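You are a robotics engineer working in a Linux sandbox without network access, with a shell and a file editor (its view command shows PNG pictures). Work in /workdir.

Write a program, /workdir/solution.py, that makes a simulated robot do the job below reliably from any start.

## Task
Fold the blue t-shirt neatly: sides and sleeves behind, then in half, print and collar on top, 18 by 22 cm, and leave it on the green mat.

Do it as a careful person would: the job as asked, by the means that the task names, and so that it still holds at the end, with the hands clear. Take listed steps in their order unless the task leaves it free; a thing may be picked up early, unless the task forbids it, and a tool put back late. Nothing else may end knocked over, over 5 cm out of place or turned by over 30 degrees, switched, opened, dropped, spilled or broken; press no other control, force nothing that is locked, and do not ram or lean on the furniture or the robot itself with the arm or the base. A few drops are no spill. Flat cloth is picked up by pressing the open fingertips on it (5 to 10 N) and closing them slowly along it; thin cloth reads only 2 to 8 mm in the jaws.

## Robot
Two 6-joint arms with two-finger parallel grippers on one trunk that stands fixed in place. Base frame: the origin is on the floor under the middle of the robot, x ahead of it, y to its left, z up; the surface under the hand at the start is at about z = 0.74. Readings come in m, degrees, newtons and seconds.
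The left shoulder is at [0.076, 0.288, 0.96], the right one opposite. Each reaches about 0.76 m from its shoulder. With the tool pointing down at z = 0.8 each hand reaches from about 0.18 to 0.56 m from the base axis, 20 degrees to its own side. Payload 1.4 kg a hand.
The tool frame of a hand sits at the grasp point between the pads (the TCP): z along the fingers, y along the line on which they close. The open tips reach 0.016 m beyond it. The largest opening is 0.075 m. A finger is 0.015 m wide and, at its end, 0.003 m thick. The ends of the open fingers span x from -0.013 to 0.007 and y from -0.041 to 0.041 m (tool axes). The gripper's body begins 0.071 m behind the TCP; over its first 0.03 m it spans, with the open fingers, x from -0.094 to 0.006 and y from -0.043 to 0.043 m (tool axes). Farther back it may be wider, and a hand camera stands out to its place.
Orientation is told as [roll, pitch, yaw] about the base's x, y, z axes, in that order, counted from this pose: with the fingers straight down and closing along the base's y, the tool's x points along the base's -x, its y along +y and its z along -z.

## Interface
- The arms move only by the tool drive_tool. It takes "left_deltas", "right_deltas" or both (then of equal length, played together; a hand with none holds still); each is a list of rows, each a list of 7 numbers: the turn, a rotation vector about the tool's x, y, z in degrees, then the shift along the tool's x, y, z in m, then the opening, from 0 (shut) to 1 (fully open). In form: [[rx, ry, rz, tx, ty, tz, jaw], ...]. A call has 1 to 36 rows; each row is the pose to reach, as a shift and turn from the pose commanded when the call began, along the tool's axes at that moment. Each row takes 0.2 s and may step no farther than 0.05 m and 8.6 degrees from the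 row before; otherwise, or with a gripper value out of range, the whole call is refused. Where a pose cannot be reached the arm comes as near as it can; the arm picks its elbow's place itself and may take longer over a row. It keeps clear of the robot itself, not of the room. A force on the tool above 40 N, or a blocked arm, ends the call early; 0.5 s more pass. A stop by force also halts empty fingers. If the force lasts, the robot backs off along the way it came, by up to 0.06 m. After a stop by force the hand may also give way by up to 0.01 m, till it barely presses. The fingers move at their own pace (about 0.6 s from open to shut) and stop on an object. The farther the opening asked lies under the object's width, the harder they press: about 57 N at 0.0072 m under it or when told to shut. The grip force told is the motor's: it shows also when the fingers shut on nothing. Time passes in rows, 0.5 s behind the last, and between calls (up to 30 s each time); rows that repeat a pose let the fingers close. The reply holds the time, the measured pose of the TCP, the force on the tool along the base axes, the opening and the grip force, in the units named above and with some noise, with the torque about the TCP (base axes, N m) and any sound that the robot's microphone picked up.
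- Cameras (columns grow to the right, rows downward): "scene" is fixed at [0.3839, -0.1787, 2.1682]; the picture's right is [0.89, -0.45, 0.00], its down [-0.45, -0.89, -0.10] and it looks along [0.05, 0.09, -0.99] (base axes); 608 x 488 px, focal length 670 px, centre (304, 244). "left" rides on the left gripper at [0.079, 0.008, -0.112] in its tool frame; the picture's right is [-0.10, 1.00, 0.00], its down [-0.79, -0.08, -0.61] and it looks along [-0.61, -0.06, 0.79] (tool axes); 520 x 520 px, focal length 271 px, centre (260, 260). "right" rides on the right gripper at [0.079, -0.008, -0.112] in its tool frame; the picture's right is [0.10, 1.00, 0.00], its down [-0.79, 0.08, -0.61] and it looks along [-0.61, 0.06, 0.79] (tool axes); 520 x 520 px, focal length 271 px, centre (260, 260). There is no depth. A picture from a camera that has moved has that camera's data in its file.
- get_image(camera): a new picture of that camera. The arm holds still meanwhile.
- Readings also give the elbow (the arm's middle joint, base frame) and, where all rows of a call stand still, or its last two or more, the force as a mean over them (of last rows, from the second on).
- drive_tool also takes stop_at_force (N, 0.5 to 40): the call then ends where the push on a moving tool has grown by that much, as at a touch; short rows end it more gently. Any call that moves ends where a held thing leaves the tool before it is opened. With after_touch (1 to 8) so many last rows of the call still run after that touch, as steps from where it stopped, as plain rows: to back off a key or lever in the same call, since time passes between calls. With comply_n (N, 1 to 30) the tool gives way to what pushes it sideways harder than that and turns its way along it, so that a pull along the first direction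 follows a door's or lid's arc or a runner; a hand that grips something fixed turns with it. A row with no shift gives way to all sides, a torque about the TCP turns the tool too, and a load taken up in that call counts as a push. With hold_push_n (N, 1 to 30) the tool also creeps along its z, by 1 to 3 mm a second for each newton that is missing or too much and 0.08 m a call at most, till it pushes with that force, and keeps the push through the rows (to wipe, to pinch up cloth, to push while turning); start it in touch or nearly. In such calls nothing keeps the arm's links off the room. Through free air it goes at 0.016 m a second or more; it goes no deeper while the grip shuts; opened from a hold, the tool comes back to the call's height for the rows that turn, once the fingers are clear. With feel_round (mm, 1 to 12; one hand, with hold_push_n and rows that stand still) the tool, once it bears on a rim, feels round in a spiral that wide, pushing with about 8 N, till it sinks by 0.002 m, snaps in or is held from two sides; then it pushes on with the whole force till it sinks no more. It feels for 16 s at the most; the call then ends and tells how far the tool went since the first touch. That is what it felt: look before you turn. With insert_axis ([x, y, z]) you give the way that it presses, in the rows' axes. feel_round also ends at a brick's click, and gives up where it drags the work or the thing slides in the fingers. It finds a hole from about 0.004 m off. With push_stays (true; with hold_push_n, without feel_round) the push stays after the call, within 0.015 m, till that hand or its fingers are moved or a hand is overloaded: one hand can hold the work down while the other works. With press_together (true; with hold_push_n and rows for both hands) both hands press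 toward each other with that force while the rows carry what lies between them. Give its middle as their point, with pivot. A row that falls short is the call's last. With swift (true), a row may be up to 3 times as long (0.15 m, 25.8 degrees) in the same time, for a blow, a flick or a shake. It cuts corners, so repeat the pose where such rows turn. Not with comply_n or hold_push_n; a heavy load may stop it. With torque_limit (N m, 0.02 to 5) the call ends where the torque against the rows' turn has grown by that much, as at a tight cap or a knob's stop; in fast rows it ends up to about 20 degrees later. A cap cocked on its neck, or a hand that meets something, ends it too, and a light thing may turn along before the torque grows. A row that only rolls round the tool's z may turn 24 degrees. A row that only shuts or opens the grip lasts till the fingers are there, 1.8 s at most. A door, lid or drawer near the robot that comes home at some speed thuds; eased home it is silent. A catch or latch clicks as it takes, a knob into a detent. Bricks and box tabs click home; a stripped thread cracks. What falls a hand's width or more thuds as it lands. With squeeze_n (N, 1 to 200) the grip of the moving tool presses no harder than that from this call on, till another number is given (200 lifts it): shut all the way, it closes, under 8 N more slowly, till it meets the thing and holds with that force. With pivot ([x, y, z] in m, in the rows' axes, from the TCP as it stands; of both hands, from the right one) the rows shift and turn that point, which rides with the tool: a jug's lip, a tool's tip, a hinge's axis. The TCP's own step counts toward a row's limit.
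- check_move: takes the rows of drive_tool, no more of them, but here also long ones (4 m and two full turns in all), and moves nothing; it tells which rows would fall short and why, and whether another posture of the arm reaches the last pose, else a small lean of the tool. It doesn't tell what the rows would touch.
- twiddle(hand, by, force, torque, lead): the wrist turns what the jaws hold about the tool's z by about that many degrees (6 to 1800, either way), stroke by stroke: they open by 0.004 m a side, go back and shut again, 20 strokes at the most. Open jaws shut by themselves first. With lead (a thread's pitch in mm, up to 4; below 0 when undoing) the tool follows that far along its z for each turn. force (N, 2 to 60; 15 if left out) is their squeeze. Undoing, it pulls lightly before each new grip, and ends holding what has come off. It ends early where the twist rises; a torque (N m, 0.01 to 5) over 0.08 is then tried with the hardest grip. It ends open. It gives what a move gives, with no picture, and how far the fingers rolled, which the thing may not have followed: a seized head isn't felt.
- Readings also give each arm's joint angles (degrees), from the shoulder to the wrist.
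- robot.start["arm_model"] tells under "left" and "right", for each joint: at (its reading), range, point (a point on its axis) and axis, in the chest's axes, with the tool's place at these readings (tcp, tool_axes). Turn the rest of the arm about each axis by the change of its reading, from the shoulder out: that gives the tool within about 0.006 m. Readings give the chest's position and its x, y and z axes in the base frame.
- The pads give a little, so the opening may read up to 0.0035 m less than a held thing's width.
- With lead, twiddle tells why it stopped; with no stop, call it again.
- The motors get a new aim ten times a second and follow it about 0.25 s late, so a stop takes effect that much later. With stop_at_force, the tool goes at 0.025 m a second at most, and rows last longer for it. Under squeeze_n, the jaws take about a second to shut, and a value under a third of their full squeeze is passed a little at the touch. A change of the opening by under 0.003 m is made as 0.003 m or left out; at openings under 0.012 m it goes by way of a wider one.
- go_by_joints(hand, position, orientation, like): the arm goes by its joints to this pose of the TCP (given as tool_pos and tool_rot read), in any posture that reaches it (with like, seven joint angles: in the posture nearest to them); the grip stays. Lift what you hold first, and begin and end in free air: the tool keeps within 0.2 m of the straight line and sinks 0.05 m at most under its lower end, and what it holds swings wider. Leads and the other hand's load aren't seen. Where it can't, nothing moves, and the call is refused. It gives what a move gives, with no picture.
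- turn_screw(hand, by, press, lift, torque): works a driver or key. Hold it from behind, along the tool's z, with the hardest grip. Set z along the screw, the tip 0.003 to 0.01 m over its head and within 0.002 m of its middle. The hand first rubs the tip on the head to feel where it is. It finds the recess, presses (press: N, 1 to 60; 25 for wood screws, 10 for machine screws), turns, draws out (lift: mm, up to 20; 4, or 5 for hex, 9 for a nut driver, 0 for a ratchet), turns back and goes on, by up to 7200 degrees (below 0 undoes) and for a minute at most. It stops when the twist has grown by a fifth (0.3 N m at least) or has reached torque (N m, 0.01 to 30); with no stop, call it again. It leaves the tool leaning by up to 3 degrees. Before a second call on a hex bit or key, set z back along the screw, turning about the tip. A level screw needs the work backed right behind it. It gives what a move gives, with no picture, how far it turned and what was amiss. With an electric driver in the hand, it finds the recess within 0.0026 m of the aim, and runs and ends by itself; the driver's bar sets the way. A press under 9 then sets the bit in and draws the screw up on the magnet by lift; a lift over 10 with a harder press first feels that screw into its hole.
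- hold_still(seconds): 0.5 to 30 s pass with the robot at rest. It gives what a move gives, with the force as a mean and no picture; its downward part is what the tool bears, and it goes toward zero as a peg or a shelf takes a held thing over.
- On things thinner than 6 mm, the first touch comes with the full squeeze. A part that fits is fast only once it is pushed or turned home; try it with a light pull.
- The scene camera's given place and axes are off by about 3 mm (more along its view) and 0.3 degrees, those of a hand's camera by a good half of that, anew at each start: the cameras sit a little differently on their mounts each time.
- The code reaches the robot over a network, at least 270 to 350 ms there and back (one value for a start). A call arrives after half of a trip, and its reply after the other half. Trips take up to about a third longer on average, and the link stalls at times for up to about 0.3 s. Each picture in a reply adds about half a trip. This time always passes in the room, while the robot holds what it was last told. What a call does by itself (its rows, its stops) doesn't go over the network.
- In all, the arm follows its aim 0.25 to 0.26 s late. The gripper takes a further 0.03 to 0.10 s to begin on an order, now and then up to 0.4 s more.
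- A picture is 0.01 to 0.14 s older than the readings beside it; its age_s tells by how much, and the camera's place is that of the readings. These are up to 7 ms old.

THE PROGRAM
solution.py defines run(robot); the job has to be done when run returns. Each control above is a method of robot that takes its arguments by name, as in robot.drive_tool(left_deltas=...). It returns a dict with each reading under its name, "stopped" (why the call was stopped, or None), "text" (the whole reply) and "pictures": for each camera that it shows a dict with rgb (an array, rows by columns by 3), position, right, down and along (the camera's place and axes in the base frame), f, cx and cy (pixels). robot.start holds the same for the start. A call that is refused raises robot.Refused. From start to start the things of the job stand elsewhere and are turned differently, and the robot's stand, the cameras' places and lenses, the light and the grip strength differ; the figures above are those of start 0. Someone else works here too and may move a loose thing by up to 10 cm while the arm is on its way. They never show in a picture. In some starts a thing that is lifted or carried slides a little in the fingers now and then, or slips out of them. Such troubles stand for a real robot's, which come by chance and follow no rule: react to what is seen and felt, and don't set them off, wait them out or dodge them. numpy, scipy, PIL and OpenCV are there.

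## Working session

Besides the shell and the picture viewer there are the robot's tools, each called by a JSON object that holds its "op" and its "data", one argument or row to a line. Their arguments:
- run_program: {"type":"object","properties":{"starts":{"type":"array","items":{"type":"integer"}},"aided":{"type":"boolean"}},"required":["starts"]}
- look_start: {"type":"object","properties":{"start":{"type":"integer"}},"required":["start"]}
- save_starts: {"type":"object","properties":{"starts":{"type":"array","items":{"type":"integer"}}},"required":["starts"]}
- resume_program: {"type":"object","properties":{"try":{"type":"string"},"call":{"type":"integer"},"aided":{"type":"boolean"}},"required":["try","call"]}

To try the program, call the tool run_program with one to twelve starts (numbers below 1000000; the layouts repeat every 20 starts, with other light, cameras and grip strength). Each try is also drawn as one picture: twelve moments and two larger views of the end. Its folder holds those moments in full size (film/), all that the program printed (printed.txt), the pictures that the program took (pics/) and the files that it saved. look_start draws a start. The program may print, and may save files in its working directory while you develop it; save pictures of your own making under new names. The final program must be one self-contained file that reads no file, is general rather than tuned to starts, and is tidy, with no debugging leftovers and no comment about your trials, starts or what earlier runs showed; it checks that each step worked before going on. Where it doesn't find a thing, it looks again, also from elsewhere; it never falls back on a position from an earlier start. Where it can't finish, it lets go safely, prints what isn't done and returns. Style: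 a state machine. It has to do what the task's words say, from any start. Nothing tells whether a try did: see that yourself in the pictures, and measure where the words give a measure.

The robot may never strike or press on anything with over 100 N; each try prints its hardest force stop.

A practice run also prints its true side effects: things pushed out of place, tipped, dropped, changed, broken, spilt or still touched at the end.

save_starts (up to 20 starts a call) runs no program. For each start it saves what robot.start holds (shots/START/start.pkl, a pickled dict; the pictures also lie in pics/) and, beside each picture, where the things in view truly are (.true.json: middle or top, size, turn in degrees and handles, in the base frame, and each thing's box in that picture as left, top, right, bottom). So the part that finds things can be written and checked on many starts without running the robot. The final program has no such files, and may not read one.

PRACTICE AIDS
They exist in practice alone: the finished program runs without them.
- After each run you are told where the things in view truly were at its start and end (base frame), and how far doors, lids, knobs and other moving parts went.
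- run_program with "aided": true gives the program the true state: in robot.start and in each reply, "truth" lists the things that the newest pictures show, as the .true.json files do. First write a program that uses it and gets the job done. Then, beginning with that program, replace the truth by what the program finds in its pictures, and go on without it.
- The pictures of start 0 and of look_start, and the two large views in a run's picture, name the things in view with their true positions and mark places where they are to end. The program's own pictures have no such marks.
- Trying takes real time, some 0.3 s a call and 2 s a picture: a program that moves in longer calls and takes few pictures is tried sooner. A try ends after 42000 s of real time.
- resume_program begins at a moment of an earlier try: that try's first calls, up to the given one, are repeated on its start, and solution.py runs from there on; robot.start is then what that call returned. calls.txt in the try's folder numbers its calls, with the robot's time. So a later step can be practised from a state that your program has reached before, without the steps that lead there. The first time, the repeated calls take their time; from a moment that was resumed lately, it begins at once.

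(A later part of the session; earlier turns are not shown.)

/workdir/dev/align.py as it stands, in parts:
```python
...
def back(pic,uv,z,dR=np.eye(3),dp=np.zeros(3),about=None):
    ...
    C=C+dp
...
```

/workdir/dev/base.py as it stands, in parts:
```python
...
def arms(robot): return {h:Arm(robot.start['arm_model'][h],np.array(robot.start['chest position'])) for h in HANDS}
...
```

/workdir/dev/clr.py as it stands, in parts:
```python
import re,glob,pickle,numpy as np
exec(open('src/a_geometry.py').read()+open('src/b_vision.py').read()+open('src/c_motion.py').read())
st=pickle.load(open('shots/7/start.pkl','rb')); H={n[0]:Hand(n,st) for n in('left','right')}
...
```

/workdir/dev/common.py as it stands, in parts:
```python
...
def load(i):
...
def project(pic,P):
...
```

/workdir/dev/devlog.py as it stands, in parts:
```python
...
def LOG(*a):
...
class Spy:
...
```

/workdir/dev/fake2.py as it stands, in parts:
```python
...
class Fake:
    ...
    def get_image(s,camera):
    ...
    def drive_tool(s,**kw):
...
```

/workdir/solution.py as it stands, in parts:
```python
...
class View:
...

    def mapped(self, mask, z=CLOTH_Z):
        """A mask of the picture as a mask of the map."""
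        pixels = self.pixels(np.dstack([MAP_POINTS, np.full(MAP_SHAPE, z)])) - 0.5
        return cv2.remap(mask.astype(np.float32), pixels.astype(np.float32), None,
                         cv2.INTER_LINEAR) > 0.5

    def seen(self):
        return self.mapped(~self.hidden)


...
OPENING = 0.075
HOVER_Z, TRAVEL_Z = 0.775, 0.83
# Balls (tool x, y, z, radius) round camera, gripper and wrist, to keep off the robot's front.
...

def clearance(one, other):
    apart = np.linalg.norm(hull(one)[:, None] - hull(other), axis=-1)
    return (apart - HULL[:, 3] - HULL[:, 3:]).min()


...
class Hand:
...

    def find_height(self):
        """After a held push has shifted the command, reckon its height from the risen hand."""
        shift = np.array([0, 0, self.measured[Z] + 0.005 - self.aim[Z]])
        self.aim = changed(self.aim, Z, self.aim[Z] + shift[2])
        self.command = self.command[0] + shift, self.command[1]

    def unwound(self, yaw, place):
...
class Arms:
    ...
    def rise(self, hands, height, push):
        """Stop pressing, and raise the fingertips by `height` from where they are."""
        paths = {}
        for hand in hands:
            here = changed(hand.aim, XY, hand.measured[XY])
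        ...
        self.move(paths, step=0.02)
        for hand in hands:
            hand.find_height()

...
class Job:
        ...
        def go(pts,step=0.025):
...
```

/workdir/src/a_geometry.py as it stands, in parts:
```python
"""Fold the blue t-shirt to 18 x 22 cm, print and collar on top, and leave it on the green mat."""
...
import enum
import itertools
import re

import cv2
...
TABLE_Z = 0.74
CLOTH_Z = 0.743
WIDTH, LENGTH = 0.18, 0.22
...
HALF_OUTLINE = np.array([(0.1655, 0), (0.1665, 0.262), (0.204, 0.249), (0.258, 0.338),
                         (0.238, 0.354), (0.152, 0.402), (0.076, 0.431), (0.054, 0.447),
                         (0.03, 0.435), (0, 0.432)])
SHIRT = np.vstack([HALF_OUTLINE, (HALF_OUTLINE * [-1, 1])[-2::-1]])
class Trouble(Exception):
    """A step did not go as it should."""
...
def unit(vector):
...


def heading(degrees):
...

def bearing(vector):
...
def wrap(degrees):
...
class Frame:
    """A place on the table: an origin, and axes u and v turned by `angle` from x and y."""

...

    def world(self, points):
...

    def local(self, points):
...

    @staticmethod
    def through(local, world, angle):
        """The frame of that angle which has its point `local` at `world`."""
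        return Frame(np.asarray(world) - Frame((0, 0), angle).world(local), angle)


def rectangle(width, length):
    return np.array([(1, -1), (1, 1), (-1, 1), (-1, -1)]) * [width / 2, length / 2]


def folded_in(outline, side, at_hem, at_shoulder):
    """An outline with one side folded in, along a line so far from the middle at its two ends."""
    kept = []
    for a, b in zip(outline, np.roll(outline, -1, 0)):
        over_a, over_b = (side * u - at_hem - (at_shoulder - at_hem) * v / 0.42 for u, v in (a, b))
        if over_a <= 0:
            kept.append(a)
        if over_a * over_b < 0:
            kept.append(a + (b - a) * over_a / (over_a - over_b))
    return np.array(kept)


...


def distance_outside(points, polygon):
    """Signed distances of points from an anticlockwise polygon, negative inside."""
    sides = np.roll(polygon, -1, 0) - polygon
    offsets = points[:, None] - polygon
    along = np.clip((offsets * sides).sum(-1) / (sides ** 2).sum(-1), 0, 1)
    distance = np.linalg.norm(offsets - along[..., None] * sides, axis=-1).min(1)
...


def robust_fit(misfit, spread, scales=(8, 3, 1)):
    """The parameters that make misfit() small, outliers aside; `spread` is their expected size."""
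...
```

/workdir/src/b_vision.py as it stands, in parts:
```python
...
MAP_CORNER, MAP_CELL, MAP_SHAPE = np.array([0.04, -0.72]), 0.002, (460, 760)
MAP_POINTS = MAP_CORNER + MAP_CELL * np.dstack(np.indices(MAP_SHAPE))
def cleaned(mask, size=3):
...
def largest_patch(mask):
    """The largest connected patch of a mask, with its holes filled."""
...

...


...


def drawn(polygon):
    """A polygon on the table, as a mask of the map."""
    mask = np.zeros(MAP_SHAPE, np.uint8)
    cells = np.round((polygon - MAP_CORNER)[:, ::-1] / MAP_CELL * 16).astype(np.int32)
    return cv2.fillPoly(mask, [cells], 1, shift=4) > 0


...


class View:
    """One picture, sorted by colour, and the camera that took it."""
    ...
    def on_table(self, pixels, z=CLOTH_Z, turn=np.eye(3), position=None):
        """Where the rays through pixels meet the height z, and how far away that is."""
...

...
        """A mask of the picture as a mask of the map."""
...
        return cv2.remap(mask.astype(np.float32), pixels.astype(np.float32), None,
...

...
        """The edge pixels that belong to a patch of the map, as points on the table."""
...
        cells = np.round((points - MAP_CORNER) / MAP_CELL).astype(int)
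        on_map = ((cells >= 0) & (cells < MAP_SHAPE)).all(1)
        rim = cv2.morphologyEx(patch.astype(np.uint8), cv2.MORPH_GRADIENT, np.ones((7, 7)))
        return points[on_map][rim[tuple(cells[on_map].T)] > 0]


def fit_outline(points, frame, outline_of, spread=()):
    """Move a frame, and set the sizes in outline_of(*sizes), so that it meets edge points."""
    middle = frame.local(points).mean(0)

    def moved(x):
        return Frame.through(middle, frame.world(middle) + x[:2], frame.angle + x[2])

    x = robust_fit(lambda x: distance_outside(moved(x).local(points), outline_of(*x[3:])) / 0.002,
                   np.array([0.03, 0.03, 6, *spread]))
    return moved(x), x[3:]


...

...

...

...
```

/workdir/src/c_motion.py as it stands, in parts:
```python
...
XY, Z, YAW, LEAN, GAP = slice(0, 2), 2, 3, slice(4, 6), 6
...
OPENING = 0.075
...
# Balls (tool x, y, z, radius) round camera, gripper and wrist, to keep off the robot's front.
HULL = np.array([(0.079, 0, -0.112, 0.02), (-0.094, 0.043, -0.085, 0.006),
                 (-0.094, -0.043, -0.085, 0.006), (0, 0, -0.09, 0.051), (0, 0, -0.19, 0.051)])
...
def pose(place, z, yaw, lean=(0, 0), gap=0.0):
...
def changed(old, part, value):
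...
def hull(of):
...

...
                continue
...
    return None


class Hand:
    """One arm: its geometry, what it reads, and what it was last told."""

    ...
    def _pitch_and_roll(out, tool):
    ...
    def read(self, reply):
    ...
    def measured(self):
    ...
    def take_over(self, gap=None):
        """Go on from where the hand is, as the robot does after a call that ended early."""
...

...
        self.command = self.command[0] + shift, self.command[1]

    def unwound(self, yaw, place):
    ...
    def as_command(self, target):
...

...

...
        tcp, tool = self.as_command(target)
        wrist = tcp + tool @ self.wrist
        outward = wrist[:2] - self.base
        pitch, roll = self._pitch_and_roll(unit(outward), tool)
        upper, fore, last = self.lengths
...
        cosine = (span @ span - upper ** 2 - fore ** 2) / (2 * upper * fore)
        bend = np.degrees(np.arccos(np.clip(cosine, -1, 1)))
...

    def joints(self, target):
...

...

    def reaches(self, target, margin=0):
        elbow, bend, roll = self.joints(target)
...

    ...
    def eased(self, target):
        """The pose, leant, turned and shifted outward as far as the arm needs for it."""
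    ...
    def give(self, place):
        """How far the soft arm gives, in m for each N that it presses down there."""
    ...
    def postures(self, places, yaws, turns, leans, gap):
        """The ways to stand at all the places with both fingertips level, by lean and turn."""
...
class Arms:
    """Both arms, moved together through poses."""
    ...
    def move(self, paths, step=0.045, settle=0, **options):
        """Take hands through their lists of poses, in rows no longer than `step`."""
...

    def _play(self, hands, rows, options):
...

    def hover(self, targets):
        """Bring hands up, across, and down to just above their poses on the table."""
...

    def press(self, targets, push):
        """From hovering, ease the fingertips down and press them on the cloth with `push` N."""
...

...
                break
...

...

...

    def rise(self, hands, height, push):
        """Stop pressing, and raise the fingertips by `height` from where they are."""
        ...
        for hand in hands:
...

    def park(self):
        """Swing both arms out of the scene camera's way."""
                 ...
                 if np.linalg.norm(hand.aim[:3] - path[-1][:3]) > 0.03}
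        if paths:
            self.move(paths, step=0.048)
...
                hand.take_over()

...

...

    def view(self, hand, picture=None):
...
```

```bash
cd /workdir; cp -r src /tmp/src_old; python3 - <<'E'
import re
p='src/a_geometry.py'; s=open(p).read()
s=s.replace('''import itertools

import cv2''','''import collections
import enum
import itertools
import re

import cv2''')
open(p,'w').write(s)

p='src/b_vision.py'; s=open(p).read()
s=s.replace('''def drawn(polygon):
    """A polygon on the table, as a mask of the map."""
    mask = np.zeros(MAP_SHAPE, np.uint8)
    cells = np.round((polygon - MAP_CORNER)[:, ::-1] / MAP_CELL * 16).astype(np.int32)
    return cv2.fillPoly(mask, [cells], 1, shift=4) > 0
''','''def grown(mask, distance):
    return cv2.distanceTransform((~mask).astype(np.uint8), cv2.DIST_L2, 3) * MAP_CELL <= distance


def area(mask):
    return mask.sum() * MAP_CELL ** 2


def drawn(polygon):
    """A polygon on the table, as a mask of the map."""
    mask = np.zeros(MAP_SHAPE, np.uint8)
    cells = np.round((polygon - MAP_CORNER)[:, ::-1] / MAP_CELL * 16).astype(np.int32)
    return cv2.fillPoly(mask, [cells], 1, shift=4) > 0


def box_round(mask, angle):
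    """The smallest rectangle round a mask of the map: its frame, nearest to `angle`, and size."""
    middle, size, turn = cv2.minAreaRect(MAP_POINTS[mask].astype(np.float32))
    quarters = round(wrap(angle - turn) / 90)
    return Frame(middle, wrap(turn + 90 * quarters)), np.array(size[::-1] if quarters % 2 else size)
''')
s=s.replace('''    def mapped(self, mask, z=CLOTH_Z):
        """A mask of the picture as a mask of the map."""
        pixels = self.pixels(np.dstack([MAP_POINTS, np.full(MAP_SHAPE, z)])) - 0.5''','''    def mapped(self, mask):
        """A mask of the picture as a mask of the map."""
        pixels = self.pixels(np.dstack([MAP_POINTS, np.full(MAP_SHAPE, CLOTH_Z)])) - 0.5''')
i=s.index('''
    def seen(self):''')
s=s[:i]+'''
    def edge_points(self, pixels, patch):
        """The edge pixels that belong to a patch of the map, as points on the table."""
        points, _ = self.on_table(pixels)
        cells = np.round((points - MAP_CORNER) / MAP_CELL).astype(int)
        on_map = ((cells >= 0) & (cells < MAP_SHAPE)).all(1)
        rim = cv2.morphologyEx(patch.astype(np.uint8), cv2.MORPH_GRADIENT, np.ones((7, 7)))
        return points[on_map][rim[tuple(cells[on_map].T)] > 0]


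def fit_outline(points, frame, outline_of, spread=()):
    """Move a frame, and set the sizes in outline_of(*sizes), so that it meets edge points."""
    middle = frame.local(points).mean(0)

    def moved(x):
        return Frame.through(middle, frame.world(middle) + x[:2], frame.angle + x[2])

    x = robust_fit(lambda x: distance_outside(moved(x).local(points), outline_of(*x[3:])) / 0.002,
                   np.array([0.03, 0.03, 6, *spread]))
    return moved(x), x[3:]


class Sight:
    """The shirt and the mat on the map of the table, from one or more views."""

    def __init__(self, *views):
        self.seen = np.any([view.mapped(~view.hidden) for view in views], 0)
        self.blue = np.any([view.mapped(view.blue) for view in views], 0)
        self.green = largest_patch(np.any([view.mapped(view.green) for view in views], 0))
        self.cloth = largest_patch(self.blue)
        self.cloth_edge = np.vstack([view.edge_points(view.blue_edge, self.cloth) for view in views])
        self.mat_edge = np.vstack([view.edge_points(view.green_edge, self.green) for view in views])
        self.shows_both = (min(area(self.cloth), area(self.green)) > 0.015
                           and min(len(self.cloth_edge), len(self.mat_edge)) > 30)

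    def mat(self):
        """The mat's frame and its corners."""
        frame, size = box_round(self.green, 0)
        frame, more = fit_outline(self.mat_edge, frame, lambda *more: rectangle(*(size + more)),
                                  (0.01, 0.01))
        return frame, frame.world(rectangle(*(size + more)))

    def silhouette(self):
        contours, _ = cv2.findContours(self.cloth.astype(np.uint8), cv2.RETR_EXTERNAL,
                                       cv2.CHAIN_APPROX_NONE)
        return MAP_CORNER + MAP_CELL * contours[0][::3, 0, ::-1]

    def search(self, outline, angles):
        """The frame, roughly, in which an outline best covers the blue."""
        step = 4
        evidence = cv2.resize(np.where(self.blue, 1, -0.3 * self.seen).astype(np.float32), None,
                              fx=1 / step, fy=1 / step, interpolation=cv2.INTER_AREA)
        middle = (outline.min(0) + outline.max(0)) / 2
        size = int(np.linalg.norm(outline - middle, axis=1).max() / (step * MAP_CELL)) + 1
        best = -np.inf, None
        for angle in angles:
            cells = Frame.through(middle, (0, 0), angle).world(outline) / (step * MAP_CELL) + size
            stamp = cv2.fillPoly(np.zeros((2 * size + 1,) * 2, np.float32),
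                                 [np.round(cells[:, ::-1]).astype(np.int32)], 1)
            score = cv2.filter2D(evidence, -1, stamp, borderType=cv2.BORDER_CONSTANT)
            cell = np.array(np.unravel_index(score.argmax(), score.shape))
            if score.max() > best[0]:
                place = MAP_CORNER + MAP_CELL * (step * cell + (step - 1) / 2)
                best = score.max(), Frame.through(middle, place, angle)
        return best[1]

    def match(self, outline_of, angles, spread=()):
        """Fit outline_of(*sizes) to the cloth: the share of its edge met, the frame, the sizes."""
        rough = self.search(outline_of(*np.zeros(len(spread))), angles)
        frame, sizes = fit_outline(self.cloth_edge, rough, outline_of, spread)
        misses = distance_outside(frame.local(self.cloth_edge), outline_of(*sizes))
        return np.mean(abs(misses) < 0.006), frame, sizes

    def shows_print(self, corners):
        inside = ~grown(~drawn(corners), 0.015)
        return area(cleaned(inside & self.cloth & ~self.blue)) > 0.001

    def has_moved(self, view):
        """Whether a later view shows cloth or mat beside where they lay; arms only hide them."""
        return any(area(cleaned(view.mapped(now) & grown(then, 0.12) & ~grown(then, 0.006))) > 0.0015
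                   for now, then in ((view.blue, self.cloth), (view.green, self.green)))
'''
open(p,'w').write(s)

p='src/c_motion.py'; s=open(p).read()
s=s.replace("HOVER_Z, TRAVEL_Z = 0.775, 0.83","HOVER_Z, TRAVEL_Z = 0.778, 0.83\nLINK_RADIUS = 0.05")
a=s.index('def clearance(one, other):'); b=s.index('class Hand:')
s=s[:a]+'''def choose(options, room):
    """Of each hand's possible lists of poses, the earliest that keep the arms `room` apart."""
    balls = [[np.array([hand.balls(p) for p in poses]) for poses in lists]
             for hand, lists in options.items()]
    for picks in sorted(itertools.product(*map(range, map(len, balls))), key=sum):
        if len(picks) == 2:
            one, other = balls[0][picks[0]][:, :, None], balls[1][picks[1]][:, None]
            apart = np.linalg.norm(one[..., :3] - other[..., :3], axis=-1)
            if (apart - one[..., 3] - other[..., 3]).min() < room:
                continue
        return {hand: lists[pick] for (hand, lists), pick in zip(options.items(), picks)}
    return None


'''+s[b:]
s=s.replace('''    def find_height(self):
        """After a held push has shifted the command, reckon its height from the risen hand."""
        shift = np.array([0, 0, self.measured[Z] + 0.005 - self.aim[Z]])
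        self.aim = changed(self.aim, Z, self.aim[Z] + shift[2])
        self.command = self.command[0] + shift, self.command[1]
''','''    def find_creep(self):
        """A held push shifts the command along the fingers; the risen hand tells how far."""
        fingers = self.tool[:, 2]
        shift = fingers * (self.measured[Z] + 0.005 - self.aim[Z]) / fingers[2]
        self.aim = self.aim + np.r_[shift, 0, 0, 0, 0]
        self.command = self.command[0] + shift, self.command[1]
''')
s=s.replace("hand.find_height()","hand.find_creep()")
a=s.index('    def joints(self, target):'); b=s.index('    def reaches(self')
s=s[:a]+'''    def _solve(self, target):
        """The angles of elbow, wrist bend and wrist roll for a pose, and points along the arm."""
        tcp, tool = self.as_command(target)
        wrist = tcp + tool @ self.wrist
        outward = wrist[:2] - self.base
        pitch, roll = self._pitch_and_roll(unit(outward), tool)
        upper, fore, last = self.lengths
        wrist = np.array([np.hypot(*outward), wrist[2]])
        span = wrist - self.shoulder - last * heading(pitch + self.last_link)
        cosine = (span @ span - upper ** 2 - fore ** 2) / (2 * upper * fore)
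        bend = np.degrees(np.arccos(np.clip(cosine, -1, 1)))
        slope = bearing(span) + bearing([upper, 0] + fore * heading(bend))
        angles = [bend, slope - bend - pitch - self.last_link, self.roll_sign * roll]
        chain = np.vstack([self.shoulder + np.linspace(upper * heading(slope), span, 7),
                           wrist + 0.06 * heading(pitch + 90)])
        return wrap(self.zeros + angles), np.c_[self.base + chain[:, :1] * unit(outward), chain[:, 1]]

    def joints(self, target):
        return self._solve(target)[0]

    def balls(self, target):
        """Balls (x, y, z, radius) round forearm, wrist and hand at a pose."""
        arm = self._solve(target)[1]
        return np.vstack([np.c_[arm, [LINK_RADIUS] * len(arm)], np.c_[hull(target), HULL[:, 3]]])

'''+s[b:]
a=s.index('    def _play(self'); b=s.index('    def hover(self')
s=s[:a]+'''    @staticmethod
    def _commands(hands, rows):
        """The rows as (aims, commands), split where a step would be too long for the robot."""
        steps = [([hand.aim for hand in hands], [hand.command for hand in hands])]
        for row in rows:
            ways = [(a, b[0] - a[0], Rotation.from_matrix(a[1].T @ b[1]).as_rotvec())
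                    for a, b in zip(steps[-1][1], map(Hand.as_command, hands, row))]
            count = 1 + int(max(max(np.linalg.norm(shift) / 0.049, np.linalg.norm(turn) / 0.148)
                                for _, shift, turn in ways))
            for t in np.arange(1, count + 1) / count:
                steps.append((row, [(a[0] + t * shift, a[1] @ Rotation.from_rotvec(t * turn).as_matrix())
                                    for a, shift, turn in ways]))
        return steps[1:]

    def _play(self, hands, rows, options):
        steps, shortfall = self._commands(hands, rows), 0
        while steps:
            batch = steps[:36]
            reply = self.robot.drive_tool(**options, **{
                hand.name + "_deltas": [hand.row(aims[k], *commands[k]) for aims, commands in batch]
                for k, hand in enumerate(hands)})
            for hand in self.hands:
                hand.read(reply)
            short = re.search(r"row (\\d+): [^;]*; short by ([\\d.]+) m", reply["text"])
            if short:
                batch, shortfall = batch[:int(short[1])], shortfall + float(short[2])
            if reply["stopped"] or shortfall > 0.04:
                for hand in hands:
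                    hand.take_over(0.0 if hand.aim[GAP] == 0 else None)
                raise Trouble(reply["stopped"] or "a hand could not reach its pose")
            for hand, aim, command in zip(hands, *batch[-1]):
                hand.aim, hand.command = aim, command
            steps = steps[len(batch):]

'''+s[b:]
s=s.replace('''    def _solve(self, target):''','''    def row(self, aim, tcp, tool):
        """A row of drive_tool that leads from the present command to another."""
        here, axes = self.command
        return [*Rotation.from_matrix(axes.T @ tool).as_rotvec(degrees=True).tolist(),
                *(axes.T @ (tcp - here)).tolist(), float(np.clip(aim[GAP] / OPENING, 0, 1))]

    def _solve(self, target):''')
s=s.replace('''    def rise(self, hands, height, push):''','''    def shut(self, hands, push):
        """Close the pressed fingertips slowly along the cloth."""
        self.move({hand: [hand.aim - t * np.array([0, 0, 0.0015, 0, 0, 0, hand.aim[GAP]])
                          for t in np.arange(1, 7) / 6] for hand in hands},
                  settle=1, hold_push_n=push)

    def release(self, hands):
        self.move({hand: [changed(hand.aim, GAP, 0.03)] for hand in hands})
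        self.move({hand: [changed(hand.aim, Z, hand.aim[Z] + 0.05)] for hand in hands}, step=0.025)

    def rise(self, hands, height, push):''')
s=s.replace('''        if paths:
            self.move(paths, step=0.048)
''','''        if paths:
            self.move(paths, step=0.048)
        for hand in paths:
            if np.linalg.norm(hand.aim[:3] - hand.measured[:3]) > 0.02:
                hand.take_over()

    def overlook(self):
        """Hold both hand cameras high over the table, and give their views."""
        self.move({hand: [pose((0.29, 0.22 * hand.side), 0.96, 0, gap=OPENING)]
                   for hand in self.hands}, settle=1)
        return [self.view(hand) for hand in self.hands]

    def scene(self):
        return View(self.robot.get_image(camera="scene")["pictures"]["scene"])
''')
open(p,'w').write(s)
E
cat > src/d_job.py <<'E'


# ---------------------------------------------------------------- the job

NEAR, FAR = -1, 1
UNFOLDED = 0.3, 0.3
HALF_WIDTH = WIDTH / 2
PINCH_N, SLIDE_N = 6, 3
HELD_GAP = 0.001
LEANS = [0] + [sign * lean for lean in range(6, 43, 6) for sign in (1, -1)]
SHOULDER_LEANS = 28, 32, 36, 40
# The outer fingertip stands on the table this far beside the cloth, leaning so it is the lower.
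BESIDE, OUTER_LEAN = 0.013, 3.5
# A side's two ends: where they are taken, how deep, and between which v they are looked for.
SLEEVE = (0.256, 0.337), 0.021, (0.27, 0.48)
HEM = (0.1655, 0.018), 0.023, (0.012, 0.05)
SHOULDER_INSET, SHOULDER_DEPTH, SHOULDER_TOE, SHOULDER_SPREAD = 0.015, 0.028, 10, 0.008
HALF_TOP, HALF_END, HALF_SLACK = 0.12, 0.04, 0.012
PACKAGE_DEPTH = 0.03
TOLERANCE = 0.025

# A place on the cloth's edge, in the shirt's frame: the point, the way out of the cloth in degrees,
# how far in the inner fingertip goes, the outline there and how far off that may be in u and v.
Spot = collections.namedtuple("Spot", "edge outward depth outline doubt", defaults=[(0.015, 0.015)])
Grip = collections.namedtuple("Grip", "pose depth frame")


class State(enum.Enum):
    FIND = "find the shirt and the mat"
    LOOK = "see how the shirt lies"
    SQUARE = "slide the shirt to where its near side can be taken"
    FOLD_NEAR = "fold the near side and sleeve behind"
    DRAW_IN = "slide the shirt to where its far side can be taken"
    FOLD_FAR = "fold the far side and sleeve behind"
    TURN = "turn the collar toward the robot"
    FOLD_HALF = "fold the shirt in half"
    TO_MAT = "lay the folded shirt on the mat"
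    CHECK = "check the folded shirt"
    DONE = "done"


def arc(start, end, top):
    """Poses from start to end, over an arc that rises to the height `top`."""
    poses = []
    for angle in np.linspace(0, np.pi, 15)[2:]:
        foot = start[Z] if angle < np.pi / 2 else end[Z]
        between = start + (end - start) * (1 - np.cos(angle)) / 2
        poses.append(changed(between, Z, foot + max(top - foot, 0) * np.sin(angle)))
    return poses


class Job:
    """The state machine. Every action ends in LOOK, which decides from what it sees how to go on."""

    def __init__(self, robot):
        self.robot, self.arms = robot, Arms(robot)
        self.left, self.right = self.arms.hands
        self.sight = self.shirt = self.mat = self.mat_corners = self.size = None
        self.outline = SHIRT
        self.creases = {NEAR: UNFOLDED, FAR: UNFOLDED}
        self.side_in_work, self.halving = None, False
        self.to_do = [State.FOLD_NEAR, State.FOLD_FAR, State.FOLD_HALF, State.TO_MAT]

    def run(self):
        state, visits = State.FIND, collections.Counter()
        while state is not State.DONE:
            visits[state] += 1
            if visits[state] > (24 if state is State.LOOK else 4):
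                self.give_up(state)
                return
            try:
                state = getattr(self, state.name.lower())()
            except (Trouble, self.robot.Refused) as trouble:
                print(f"Could not {state.value}: {trouble}")
                self.let_go()
                state = State.LOOK if self.shirt else State.FIND

    # ------------------------------------------------------------ states

    def find(self):
        pictures = self.robot.start["pictures"]
        if self.sight is None and self.find_flat(Sight(View(pictures["scene"]))):
            views = [self.arms.view(hand, pictures[hand.name]) for hand in self.arms.hands]
            unknown = self.calibrate(self.arms.hands, views)
        elif self.find_flat(self.survey()):
            unknown = self.arms.hands
        else:
            raise Trouble("no shirt lies spread out")
        if unknown:
            self.calibrate(unknown, self.arms.overlook())
        return State.LOOK

    def look(self):
        self.sight = self.survey()
        self.mat, self.mat_corners = self.sight.mat()
        box, size = box_round(self.sight.cloth, self.shirt.angle)
        if self.halving and size.max() < 1.5 * LENGTH:
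            self.shirt, self.size, self.outline = box, size, rectangle(*size)
            on_mat = distance_outside(box.world(self.outline), self.mat_corners).max() < -0.002
            self.to_do = [] if on_mat else [State.TO_MAT]
            return State.CHECK if on_mat else State.TO_MAT
        self.fit_shirt()
        loose = [fold for side, fold in ((NEAR, State.FOLD_NEAR), (FAR, State.FOLD_FAR))
                 if self.loose_ends(side)]
        self.to_do = loose + [State.FOLD_HALF, State.TO_MAT]
        if State.FOLD_NEAR in loose:
            return State.FOLD_NEAR if self.side_spots(NEAR) else State.SQUARE
        if State.FOLD_FAR in loose:
            return State.FOLD_FAR if self.side_spots(FAR) else State.DRAW_IN
        return State.FOLD_HALF if self.shoulder_spots() else State.TURN

    def square(self):
        goal = self.clear_of_mat(Frame((0.495, -0.08), 0), 0.04)
        lead = np.sign((goal.origin - self.shirt.origin) @ self.shirt.u)
        self.slide([((0.06 * lead, 0.33), (0.02 * lead, 0.035)), ((0, 0.33), (-0.06, 0.035))], goal)
        return State.LOOK

    def fold_near(self):
        self.fold_side(NEAR, (HALF_WIDTH, HALF_WIDTH))
        return State.LOOK

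    def draw_in(self):
        goal = self.clear_of_mat(Frame((0.315, -0.08), 1), 0.04)
        self.slide([((-0.045, 0.36), (-0.045, 0.05))], goal, gap=0.03, turns=(90, -90))
        return State.LOOK

    def fold_far(self):
        self.fold_side(FAR, WIDTH - np.clip(self.creases[NEAR], HALF_WIDTH - 0.01, HALF_WIDTH + 0.012))
        return State.LOOK

    def turn(self):
        goal = self.clear_of_mat(Frame((0.67, 0), 90), 0.015)
        self.slide([((0.02, 0.38), (-0.02, 0.13)), ((0.02, 0.38), (-0.02, 0.17))], goal,
                   height=0.748, margin=0.015)
        return State.LOOK

    def fold_half(self):
        spots = self.shoulder_spots()
        grips = self.pinch(spots, SHOULDER_LEANS, height=0.745)
        self.halving = True
        taken = np.mean([spots[hand].edge[1] - grip.depth for hand, grip in grips.items()])
        self.carry({hand: self.half_arc(grip.pose, spots[hand], taken) for hand, grip in grips.items()})
        return State.LOOK

    def to_mat(self):
        hand, quarters = self.right, round(wrap(self.shirt.angle - self.mat.angle) / 90)
        goal = Frame(self.mat.origin, self.mat.angle + 90 * quarters)
        across, along = self.shirt.local(goal.origin)
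        side, half = np.sign(across), self.size[0] / 2
        edge = np.array([side * half, np.clip(half * along / max(abs(across), 0.01), -0.06, 0.06)])
        spot = Spot(edge, 90 - 90 * side, PACKAGE_DEPTH, self.outline, (0.015, 0.0005))
        grip = self.pinch({hand: spot}, height=0.748)[hand]
        held = side * (HALF_WIDTH - 0.005), grip.frame.local(grip.pose[XY])[1]
        start = changed(grip.pose, Z, TABLE_Z + 0.04)
        end = changed(start, XY, goal.world(held) + grip.frame.origin - self.shirt.origin)
        end[YAW] += wrap(goal.angle - self.shirt.angle)
        self.arms.move({hand: [start, end]}, step=0.015, settle=1)
        lag = np.clip(end[XY] - hand.measured[XY], -0.03, 0.03)
        self.arms.move({hand: [changed(changed(end, XY, end[XY] + lag), Z, TABLE_Z + 0.02)]},
                       step=0.01, settle=1)
        self.arms.release([hand])
        return State.LOOK

    def check(self):
        width, length = 100 * self.size
        print(f"The folded shirt lies on the mat and measures {width:.1f} by {length:.1f} cm.")
        if abs(self.size - (WIDTH, LENGTH)).max() > TOLERANCE:
            print("Not done: it is not of the size asked for.")
        if not self.sight.shows_print(self.shirt.world(self.outline)):
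            print("Not done: its print does not show on top.")
        return State.DONE

    def let_go(self):
        """Lower and release whatever the hands hold."""
        shut = [hand for hand in self.arms.hands if hand.aim[GAP] == 0]
        if shut:
            with contextlib.suppress(Trouble, self.robot.Refused):
                self.arms.move({hand: [changed(hand.aim, Z, min(hand.aim[Z], TABLE_Z + 0.04))]
                                for hand in shut}, step=0.02)
            with contextlib.suppress(Trouble, self.robot.Refused):
                self.arms.release(shut)

    def give_up(self, state):
        self.let_go()
        with contextlib.suppress(Trouble, self.robot.Refused):
            self.arms.park()
        print(f"Gave up trying to {state.value}.")
        print("Not done: " + "; ".join(step.value for step in self.to_do) + ".")

    # ------------------------------------------------------------ where things are

    def survey(self):
        """Look with the arms out of the way; failing that, also with the hands' cameras."""
        self.arms.park()
        scene = self.arms.scene()
        sight = Sight(scene)
        if not sight.shows_both:
            sight = Sight(scene, *self.arms.overlook())
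        if not sight.shows_both:
            raise Trouble("the shirt or the mat is not in sight")
        return sight

    def find_flat(self, sight):
        self.sight = sight
        if not sight.shows_both:
            return False
        _, frame, _ = sight.match(lambda: SHIRT, range(-180, 180, 5))
        covered = drawn(frame.world(SHIRT))
        if area(sight.blue & covered) < 0.35 * area(covered):
            return False
        self.shirt, (self.mat, self.mat_corners) = frame, sight.mat()
        return True

    def calibrate(self, hands, views):
        """Calibrate the hands' wrists; gives those whose views did not do for it."""
        return [hand for hand, view in zip(self.arms.hands, views) if hand in hands
                and not self.arms.calibrate(hand, view, self.shirt.world(SHIRT), self.mat_corners)]

    def fit_shirt(self):
        """Find the shirt anew, and with it the crease of the side that was last worked on."""
        side, angles = self.side_in_work, self.shirt.angle + np.arange(-30, 31, 5)
        if side is None:
            _, self.shirt, _ = self.sight.match(lambda: self.outline, angles)
            return
        best = 0
        for guess in ((HALF_WIDTH, HALF_WIDTH), (HALF_WIDTH, 0.24), (0.2, 0.07), UNFOLDED):
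            share, frame, more = self.sight.match(
                lambda *more: with_creases({**self.creases, side: np.add(guess, more)}),
                angles, (0.02, 0.02))
            if share >= best:
                best, self.shirt, crease = share, frame, np.add(guess, more)
            if share > 0.9:
                break
        self.creases[side], self.side_in_work = crease, None
        self.outline = with_creases(self.creases)

    def loose_ends(self, side):
        """The spots, for the left hand the sleeve and for the right the hem, that still stick out."""
        silhouette, ends = self.shirt.local(self.sight.silhouette()), {}
        for hand, (corner, depth, (low, high)) in ((self.left, SLEEVE), (self.right, HEM)):
            corner, outward = np.multiply(corner, (side, 1)), 90 - 90 * side
            beyond = silhouette[(side * silhouette[:, 0] > HALF_WIDTH + 0.035)
                                & (low < silhouette[:, 1]) & (silhouette[:, 1] < high)]
            if distance_outside(corner[None], self.outline)[0] < 0.003:
                ends[hand] = Spot(corner, outward, depth, self.outline)
            elif len(beyond):
                ends[hand] = Spot(beyond[np.argmax(side * beyond[:, 0])], outward, depth, silhouette)
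        return ends

    def side_spots(self, side):
        """The loose ends of a side, each with a hand that reaches it."""
        ends = self.loose_ends(side)
        ways = [ends]
        if len(ends) == 1 or self.halving:
            ways += [{hand: spot} for spot in ends.values() for hand in self.arms.hands]
        return next((spots for spots in ways if self.plan_pinch(spots)), None)

    def shoulder_spots(self):
        """The two shoulders, if the hands can take them and carry them to the hem."""
        if abs(wrap(self.shirt.angle - 90)) > 12:
            return None
        spots = {}
        for hand in self.arms.hands:
            u = self.creases[hand.side][1] - SHOULDER_INSET
            v = np.interp(u, *HALF_OUTLINE[7:4:-1].T)
            spots[hand] = Spot(np.array([hand.side * u, v]), 90 - hand.side * SHOULDER_TOE,
                               SHOULDER_DEPTH, self.outline)
        plan = self.plan_pinch(spots, SHOULDER_LEANS)
        if not plan:
            return None
        ends = [hand.eased(self.half_arc(plan[hand], spot, spot.edge[1] - spot.depth)[-1])
                for hand, spot in spots.items()]
        return spots if max(np.hypot(*end[LEAN]) for end in ends) < 52 else None

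    def half_arc(self, start, spot, taken):
        """The way of a hand that holds a shoulder at v = `taken`, over to the hem."""
        way = self.shirt.v * (HALF_SLACK - 2 * (taken - LENGTH))
        way += self.shirt.u * np.sign(spot.edge[0]) * SHOULDER_SPREAD
        end = changed(changed(start, XY, start[XY] + way), Z, TABLE_Z + HALF_END)
        return arc(changed(start, Z, TABLE_Z + 0.015), end, TABLE_Z + HALF_TOP)

    def clear_of_mat(self, frame, margin):
        """The frame, shifted to the left as far as the shirt needs to keep off the mat's rim."""
        overlap = self.mat_corners[:, 1].max() + margin - frame.world(self.outline)[:, 1].min()
        return Frame(frame.origin + (0, max(overlap, 0)), frame.angle)

    def arrive(self, targets):
        """Hover over the targets, and make sure that nothing was moved meanwhile."""
        self.arms.hover(targets)
        if self.sight.has_moved(self.arms.scene()):
            raise Trouble("the shirt or the mat has been moved")

    def relocate(self, hand, frame, spot, height):
        """The shirt's frame as a hand's own camera sees it round a spot."""
        view = self.arms.view(hand)
        points = frame.local(view.on_table(view.blue_edge, height)[0])
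        points = points[(np.linalg.norm(points - spot.edge, axis=1) < 0.09)
                        & (abs(distance_outside(points, spot.outline)) < 0.028)]
        if len(points) < 15:
            return frame
        shift = robust_fit(lambda shift: distance_outside(points - shift, spot.outline) / 0.0015,
                           np.array(spot.doubt))
        return Frame(frame.world(np.clip(shift, -0.022, 0.022)), frame.angle)

    # ------------------------------------------------------------ handling cloth

    def plan_pinch(self, spots, inward_leans=None):
        """Poses with one fingertip on the cloth and one beside its edge."""
        options = {}
        for hand, spot in spots.items():
            angle, gap = self.shirt.angle + spot.outward, spot.depth + BESIDE
            place = self.shirt.world(spot.edge) + heading(angle) * (gap / 2 - spot.depth)
            if inward_leans:
                ways = hand.postures([place], [angle], [90 * hand.side], inward_leans, gap)
            else:
                ways = hand.postures([place], [angle], (90, -90), LEANS, gap)
            options[hand] = [[changed(p, LEAN, p[LEAN] - OUTER_LEAN * heading(angle))] for p, in ways]
        plan = choose(options, 0.02)
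        return plan and {hand: poses[0] for hand, poses in plan.items()}

    def pinch(self, spots, inward_leans=None, height=CLOTH_Z):
        """Take the cloth at its spots; a hand that comes up empty tries again, deeper."""
        grips = {}
        for deeper in (0, 0.004, 0.008):
            spots_now = {hand: spot._replace(depth=spot.depth + deeper) for hand, spot in spots.items()}
            plan = self.plan_pinch(spots_now, inward_leans)
            if not plan:
                raise Trouble("the cloth's edge is out of reach")
            targets = {hand: target for hand, target in plan.items() if hand not in grips}
            (self.arms.hover if deeper else self.arrive)(targets)
            grips.update(self.take(targets, spots_now, height))
            empty = [hand for hand in spots if hand.gap < HELD_GAP]
            if not empty:
                return grips
            self.arms.release(empty)
            grips = {hand: grip for hand, grip in grips.items() if hand not in empty}
        raise Trouble("the fingers keep coming up empty")

    def take(self, targets, spots, height):
        """From hovering, press the fingertips down astride the cloth's edge, shut them and rise."""
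        frames = {hand: self.relocate(hand, self.shirt, spots[hand], height) for hand in targets}
        targets = {hand: target + np.r_[frames[hand].origin - self.shirt.origin, -0.002, 0, 0, 0, 0]
                   for hand, target in targets.items()}
        self.arms.press(targets, PINCH_N)
        depths = {}
        for hand in targets:
            spot = spots[hand]
            edge = self.relocate(hand, frames[hand], spot, height).world(spot.edge)
            depth = (edge - hand.measured[XY]) @ heading(self.shirt.angle + spot.outward) + hand.gap / 2
            depths[hand] = np.clip(depth, spot.depth - 0.007, spot.depth + 0.007)
        self.arms.shut(targets, PINCH_N)
        grips = {hand: Grip(changed(changed(target, XY, hand.measured[XY]), GAP, 0), depths[hand],
                            frames[hand]) for hand, target in targets.items()}
        self.arms.rise(targets, 0.008, PINCH_N)
        return grips

    def carry(self, arcs):
        """Carry held cloth over its arcs and let go. If it slips before the top, lay it back."""
        try:
            self.arms.move(arcs, step=0.027, settle=1)
        except Trouble:
            if min(hand.gap for hand in arcs) >= HELD_GAP:
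                raise
            print("The cloth slipped out of a hand.")
            hand, poses = max(arcs.items(), key=lambda item: np.ptp(item[1], axis=0)[XY].max())
            at = int(np.argmin([np.linalg.norm(p[:3] - hand.measured[:3]) for p in poses]))
            rest = slice(at, None) if at > len(poses) / 2 else slice(at, None, -1)
            self.arms.move({hand: poses[rest] for hand, poses in arcs.items()}, step=0.027, settle=1)
        self.arms.release(arcs)

    def fold_side(self, side, crease):
        """Fold a side in along a line that runs at u = `crease`, at the hem and at the shoulder."""
        spots, arcs = self.side_spots(side), {}
        grips = self.pinch(spots)
        self.side_in_work, outward = side, side * self.shirt.u
        for hand, grip in grips.items():
            u, v = spots[hand].edge
            flap = side * u - grip.depth - np.interp(v, (0, 0.42), crease)
            start = changed(grip.pose, Z, TABLE_Z + 0.006)
            end = pose(start[XY] - outward * (1.67 * flap + 0.021), TABLE_Z + 0.031, start[YAW],
                       10 * outward)
            arcs[hand] = arc(start, end, start[Z] + 0.85 * flap)
        self.carry(arcs)

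    def plan_slide(self, contacts, goal, margin, gap, turns):
        """Each hand's poses on the way of the shirt to a goal, or None."""
        middle, turn = np.mean(contacts, 0), wrap(goal.angle - self.shirt.angle)
        frames = [Frame.through(middle, (1 - t) * self.shirt.world(middle) + t * goal.world(middle),
                                self.shirt.angle + t * turn) for t in np.linspace(0, 1, 7)]
        frames[1:] = [self.clear_of_mat(frame, margin) for frame in frames[1:]]
        return choose({hand: list(itertools.islice(hand.postures(
            [frame.world(contact) for frame in frames], [frame.angle for frame in frames],
            turns, LEANS, gap), 30)) for hand, contact in zip(self.arms.hands, contacts)}, 0.03)

    def slide(self, contacts, goal, height=0.744, margin=0.01, gap=0.05,
              turns=(0, 90, -90, 180, 45, -45, 135, -135)):
        """Slide the shirt toward a goal under both hands, on the first pair of contacts that serves."""
        for share, pair in itertools.product((1, 0.6, 0.3), contacts):
            middle = np.mean(pair, 0)
            stop = Frame.through(middle, (1 - share) * self.shirt.world(middle) + share * goal.world(middle),
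                                 self.shirt.angle + share * wrap(goal.angle - self.shirt.angle))
            plan = self.plan_slide(pair, stop, margin, gap, turns)
            if plan:
                break
        else:
            raise Trouble("the hands cannot reach along the way")
        self.arrive({hand: poses[0] for hand, poses in plan.items()})
        self.arms.press({hand: changed(poses[0], Z, height) for hand, poses in plan.items()}, SLIDE_N)
        self.arms.wipe(plan, SLIDE_N)
        self.shirt = stop
        self.arms.rise(plan, 0.05, SLIDE_N)


def run(robot):
    Job(robot).run()
E
python3 - <<'E'
p='/workdir/src/a_geometry.py'; s=open(p).read()
s=s.replace("import collections\n","import collections\nimport contextlib\n")
s=s.replace('''def distance_outside(''','''def with_creases(creases):
    """The shirt's outline with its sides folded in; `creases` has the two distances for each side."""
    outline = SHIRT
    for side, crease in creases.items():
        outline = folded_in(outline, side, *crease)
    return outline


def distance_outside(''',1)
open(p,'w').write(s)
p='/workdir/src/c_motion.py'; s=open(p).read()
s=s.replace('''    def shut(self, hands, push):''','''    def wipe(self, paths, push):
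        """Take pressing hands along their paths, and make up for what they trail behind."""
        level = {hand: hand.aim[Z] + push * hand.give(hand.aim[XY]) for hand in paths}
        self.move({hand: [changed(p, Z, level[hand] - push * hand.give(p[XY])) for p in poses[1:]]
                   for hand, poses in paths.items()}, step=0.013, settle=1, hold_push_n=push)
        for _ in range(2):
            lags = {hand: poses[-1][XY] - hand.measured[XY] for hand, poses in paths.items()}
            if max(map(np.linalg.norm, lags.values())) < 0.008:
                break
            self.move({hand: [changed(hand.aim, XY, hand.aim[XY] + lag)] for hand, lag in lags.items()},
                      step=0.013, settle=1, hold_push_n=push)

    def shut(self, hands, push):''')
open(p,'w').write(s)
E
cat > dev/build.sh <<'E'
#!/bin/bash
cd /workdir; cat src/a_geometry.py src/b_vision.py src/c_motion.py src/d_job.py "$@" > solution.py
E
cat dev/common.py | head -40
```

```text
import numpy as np, cv2, pickle, json
from scipy.spatial.transform import Rotation as Rot
def load(i):
    d=pickle.load(open(f'/workdir/shots/{i}/start.pkl','rb'))
    t=json.load(open(f'/workdir/shots/{i}/pics/000_scene.true.json'))
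    return d,{x['name']:x for x in t['things']}
def project(pic,P):
    d=np.asarray(P)-np.asarray(pic['position'])
    z=d@np.asarray(pic['along'])
    return np.stack([pic['cx']+pic['f']*(d@np.asarray(pic['right']))/z, pic['cy']+pic['f']*(d@np.asarray(pic['down']))/z],-1),z
def topdown(pic,x0=0.05,x1=0.95,y0=-0.65,y1=0.75,res=0.0015,z=0.742):
    # up = +x, left = +y
    xs=np.arange(x1,x0,-res); ys=np.arange(y1,y0,-res)
    X,Y=np.meshgrid(xs,ys,indexing='ij')
    uv,zz=project(pic,np.stack([X,Y,np.full_like(X,z)],-1))
    uv[zz<=0.01]=-10
    return cv2.remap(pic['rgb'],(uv[...,0]-0.5).astype(np.float32),(uv[...,1]-0.5).astype(np.float32),cv2.INTER_CUBIC)
def loadpic(path):
    p=json.load(open(path.replace('.png','.json')))
    p['rgb']=cv2.imread(path)[...,::-1].copy()
    return p
```

```bash
cd /workdir; wc -l src/*; cat > dev/hooks.py <<'E'

def _hook(cls,name,after):
    f=getattr(cls,name)
    def g(s,*a,**k):
        r=f(s,*a,**k); after(s,r,*a,**k); return r
    setattr(cls,name,g)
def _look(s,r):
    d=distance_outside(s.shirt.local(s.sight.cloth_edge),s.outline)
    LOG('LOOK',s.shirt.origin,s.shirt.angle,'near',np.array(s.creases[-1]),'far',np.array(s.creases[1]),'in',float(np.mean(abs(d)<0.006)),'out',float(d.max()),'size',s.size if s.size is None else np.array(s.size),'mat',s.mat.origin,'->',r.name)
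    if s.size is not None: LOG('  fill',float(area(s.sight.cloth)/np.prod(s.size)))
_hook(Job,'look',_look)
_hook(Job,'relocate',lambda s,r,hand,frame,spot,h:LOG('  seen',hand.name,frame.local(r.origin)))
def _take(s,r,targets,spots,h):
    for hand,g in r.items(): LOG('  TOOK',hand.name,'want',float(spots[hand].depth),'depth',float(g.depth),'gap',float(hand.gap),'at',g.frame.local(g.pose[XY]),'edge',spots[hand].edge,'pose',g.pose)
_hook(Job,'take',_take)
_hook(Job,'plan_slide',lambda s,r,*a:r and LOG('SLIDE',*[p[k] for p in r.values() for k in (0,-1)]))
_hook(Arms,'calibrate',lambda s,r,hand,*a:LOG('cal',r,np.degrees(hand.wrist_error)))
_hook(Arms,'press',lambda s,r,t,p:[LOG('  pressed',h.name,h.measured) for h in t])
def _release(s,hands,f=Arms.release):
    if PICS:
        for h in hands: s.view(h)
    f(s,hands)
Arms.release=_release
PICS=True
_print=print
def print(*a): _print(*a); LOG('PRINT',*a)
def run(robot):
    if 'vary' in globals(): vary(robot)
    Job(Spy(robot)).run()
E
cat > dev/fake3.py <<'E'
"""kinematic stand-in with drawn scene pictures"""
import sys,os,numpy as np,cv2,time
sys.path.insert(0,'/workdir/dev')
from common import load,project
from fake2 import Fake
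os.chdir('/tmp'); ns={}; exec(open('/workdir/solution.py').read(),ns); globals().update({k:v for k,v in ns.items() if k[0]!='_' and k!='print'})
W={}
class F(Fake):
    def get_image(s,camera):
        r=Fake.get_image(s,camera)
        if camera=='scene':
            p=r['pictures']['scene']; im=p['rgb'].copy()
            for poly,col in ((W['mat'],(90,160,90)),(W['f'].world(W['o']),(60,100,160))):
                uv,_=project(p,np.c_[poly,np.full(len(poly),0.743)]); cv2.fillPoly(im,[np.round((uv-0.5)*16).astype(np.int32)],col,cv2.LINE_AA,4)
            p['rgb']=im
        return r
def hook(name,fn): ns['_hook'](Job,name,fn)
def slid(s,r,*a,**k): W['f']=s.shirt
def side(s,r,side,c): W['c'][side]=c; W['o']=with_creases(W['c'])
def half(s,r): W['f']=Frame(W['f'].world((0,0.11)),W['f'].angle); W['o']=rectangle(0.18,0.22)
def mat(s,r): W['f']=Frame(s.mat.origin,90)
hook('slide',slid); hook('fold_side',side); hook('fold_half',half); hook('to_mat',mat)
L=[]
ns['LOG']=lambda *a:L.append(a)
for i in sys.argv[1:]:
    L.clear(); t0=time.time()
    i,*off=i.split(':'); d,t=load(int(i)); m=t['green mat']; c=np.array(t['blue t-shirt']['own_corners'])[:,:2]; hem=(c[0]+c[1])/2
    W.update(mat=Frame(m['top'][:2],0).world(rectangle(0.32,0.28)),f=Frame(hem+(eval(off[0]) if off else 0),bearing(np.array(t['blue t-shirt']['neck'][:2])-hem)-90),o=SHIRT,c={})
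    f=F(int(i)); ns['_print']=lambda *a:None; ns['run'](f)
    print(i,off,'T',round(f.t),'cpu',round(time.time()-t0),' '.join(a[-1] for a in L if a[0]=='LOOK'),[a[1] for a in L if a[0]=='PRINT' and 'print does' not in a[1] and 'measures' not in a[1]],[a[1] for a in L if a[0]=='cal'])
    if os.environ.get('V'):
        for a in L:
            if a[0]=='SLIDE': print('   S',*[np.round(p[[0,1,3,4,5]]*[100,100,1,1,1]).astype(int) for p in a[1:]])
            if a[0]=='  TOOK': print('   T',a[1],np.round(a[-1][[0,1,3,4,5]]*[100,100,1,1,1]).astype(int))
E
dev/build.sh dev/devlog.py dev/hooks.py; V=1 python3 dev/fake3.py 0 14 17 2>&1 | tail -60
```

```text
  110 src/a_geometry.py
  175 src/b_vision.py
  372 src/c_motion.py
  415 src/d_job.py
 1072 total
0 [] T 169 cpu 3 FOLD_NEAR DRAW_IN FOLD_FAR TURN FOLD_HALF TO_MAT CHECK [] [True, True]
   T left [28 38 75  3 -1]
   T right [28  5 75  3 -1]
   S [49 35 75  0  0] [26 28 91  0  0] [40  5 75  2  6] [27 -3 91  0  6]
   T left [56 26 91 -3  0]
   T right [48 -6 91 -3  0]
   S [ 33  30 -89   0   0] [29  2  0  0  0] [ 30   5 -44  13 -13] [54 -2 45 13 13]
   T left [  24    7 -100   -1  -28]
   T right [ 25  -8 100  -1  28]
   T right [56 -8  0 18  4]
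14 [] T 188 cpu 3 SQUARE FOLD_NEAR DRAW_IN FOLD_FAR TURN FOLD_HALF TO_MAT CHECK [] [True, True]
   S [50 35 89  0  0] [56 31 90  0  0] [45  6 -1 18  0] [52  1  0 18  0]
   T left [ 24  32 -90   3   0]
   T right [34  0 90  3  0]
   S [45 34 90  0  0] [26 34 91  0  0] [45  3 90  0  6] [27  3 91  0  6]
   T left [56 32 91 -3  0]
   T right [48  0 91 -4  6]
   S [ 33  36 -44   0   0] [29  7 45  0  0] [ 29  11 -44  17 -17] [54  3 45 17 17]
   T left [  24   12 -100   -1  -28]
   T right [ 25  -3 100  -1  28]
   T right [54 -4  0 18  4]
17 [] T 212 cpu 4 SQUARE FOLD_NEAR DRAW_IN FOLD_FAR TURN TURN FOLD_HALF TO_MAT CHECK [] [True, True]
   S [48 44 83  0  0] [55 31 90  0  0] [41 15 38 19 15] [52  1 45 17 17]
   T left [ 24  32 -90   3   0]
   T right [33  0 90  3  0]
   S [45 34 90  0  0] [26 34 91  0  0] [45  3 90  0 12] [27  3 91  0 12]
   T left [56 32 91 -3  0]
   T right [48  0 91 -4 12]
   S [33 36  1  0  0] [29 27 54  0  0] [29 15 46 21 22] [44 11 99 -5 30]
   S [ 29  21 -36   0   0] [29  7  0  0  0] [47  3 54 24 34] [54  3 90  0 42]
   T left [  24   12 -100   -1  -28]
   T right [ 25  -3 100  -1  28]
   T right [54 -3  0 24  4]
```

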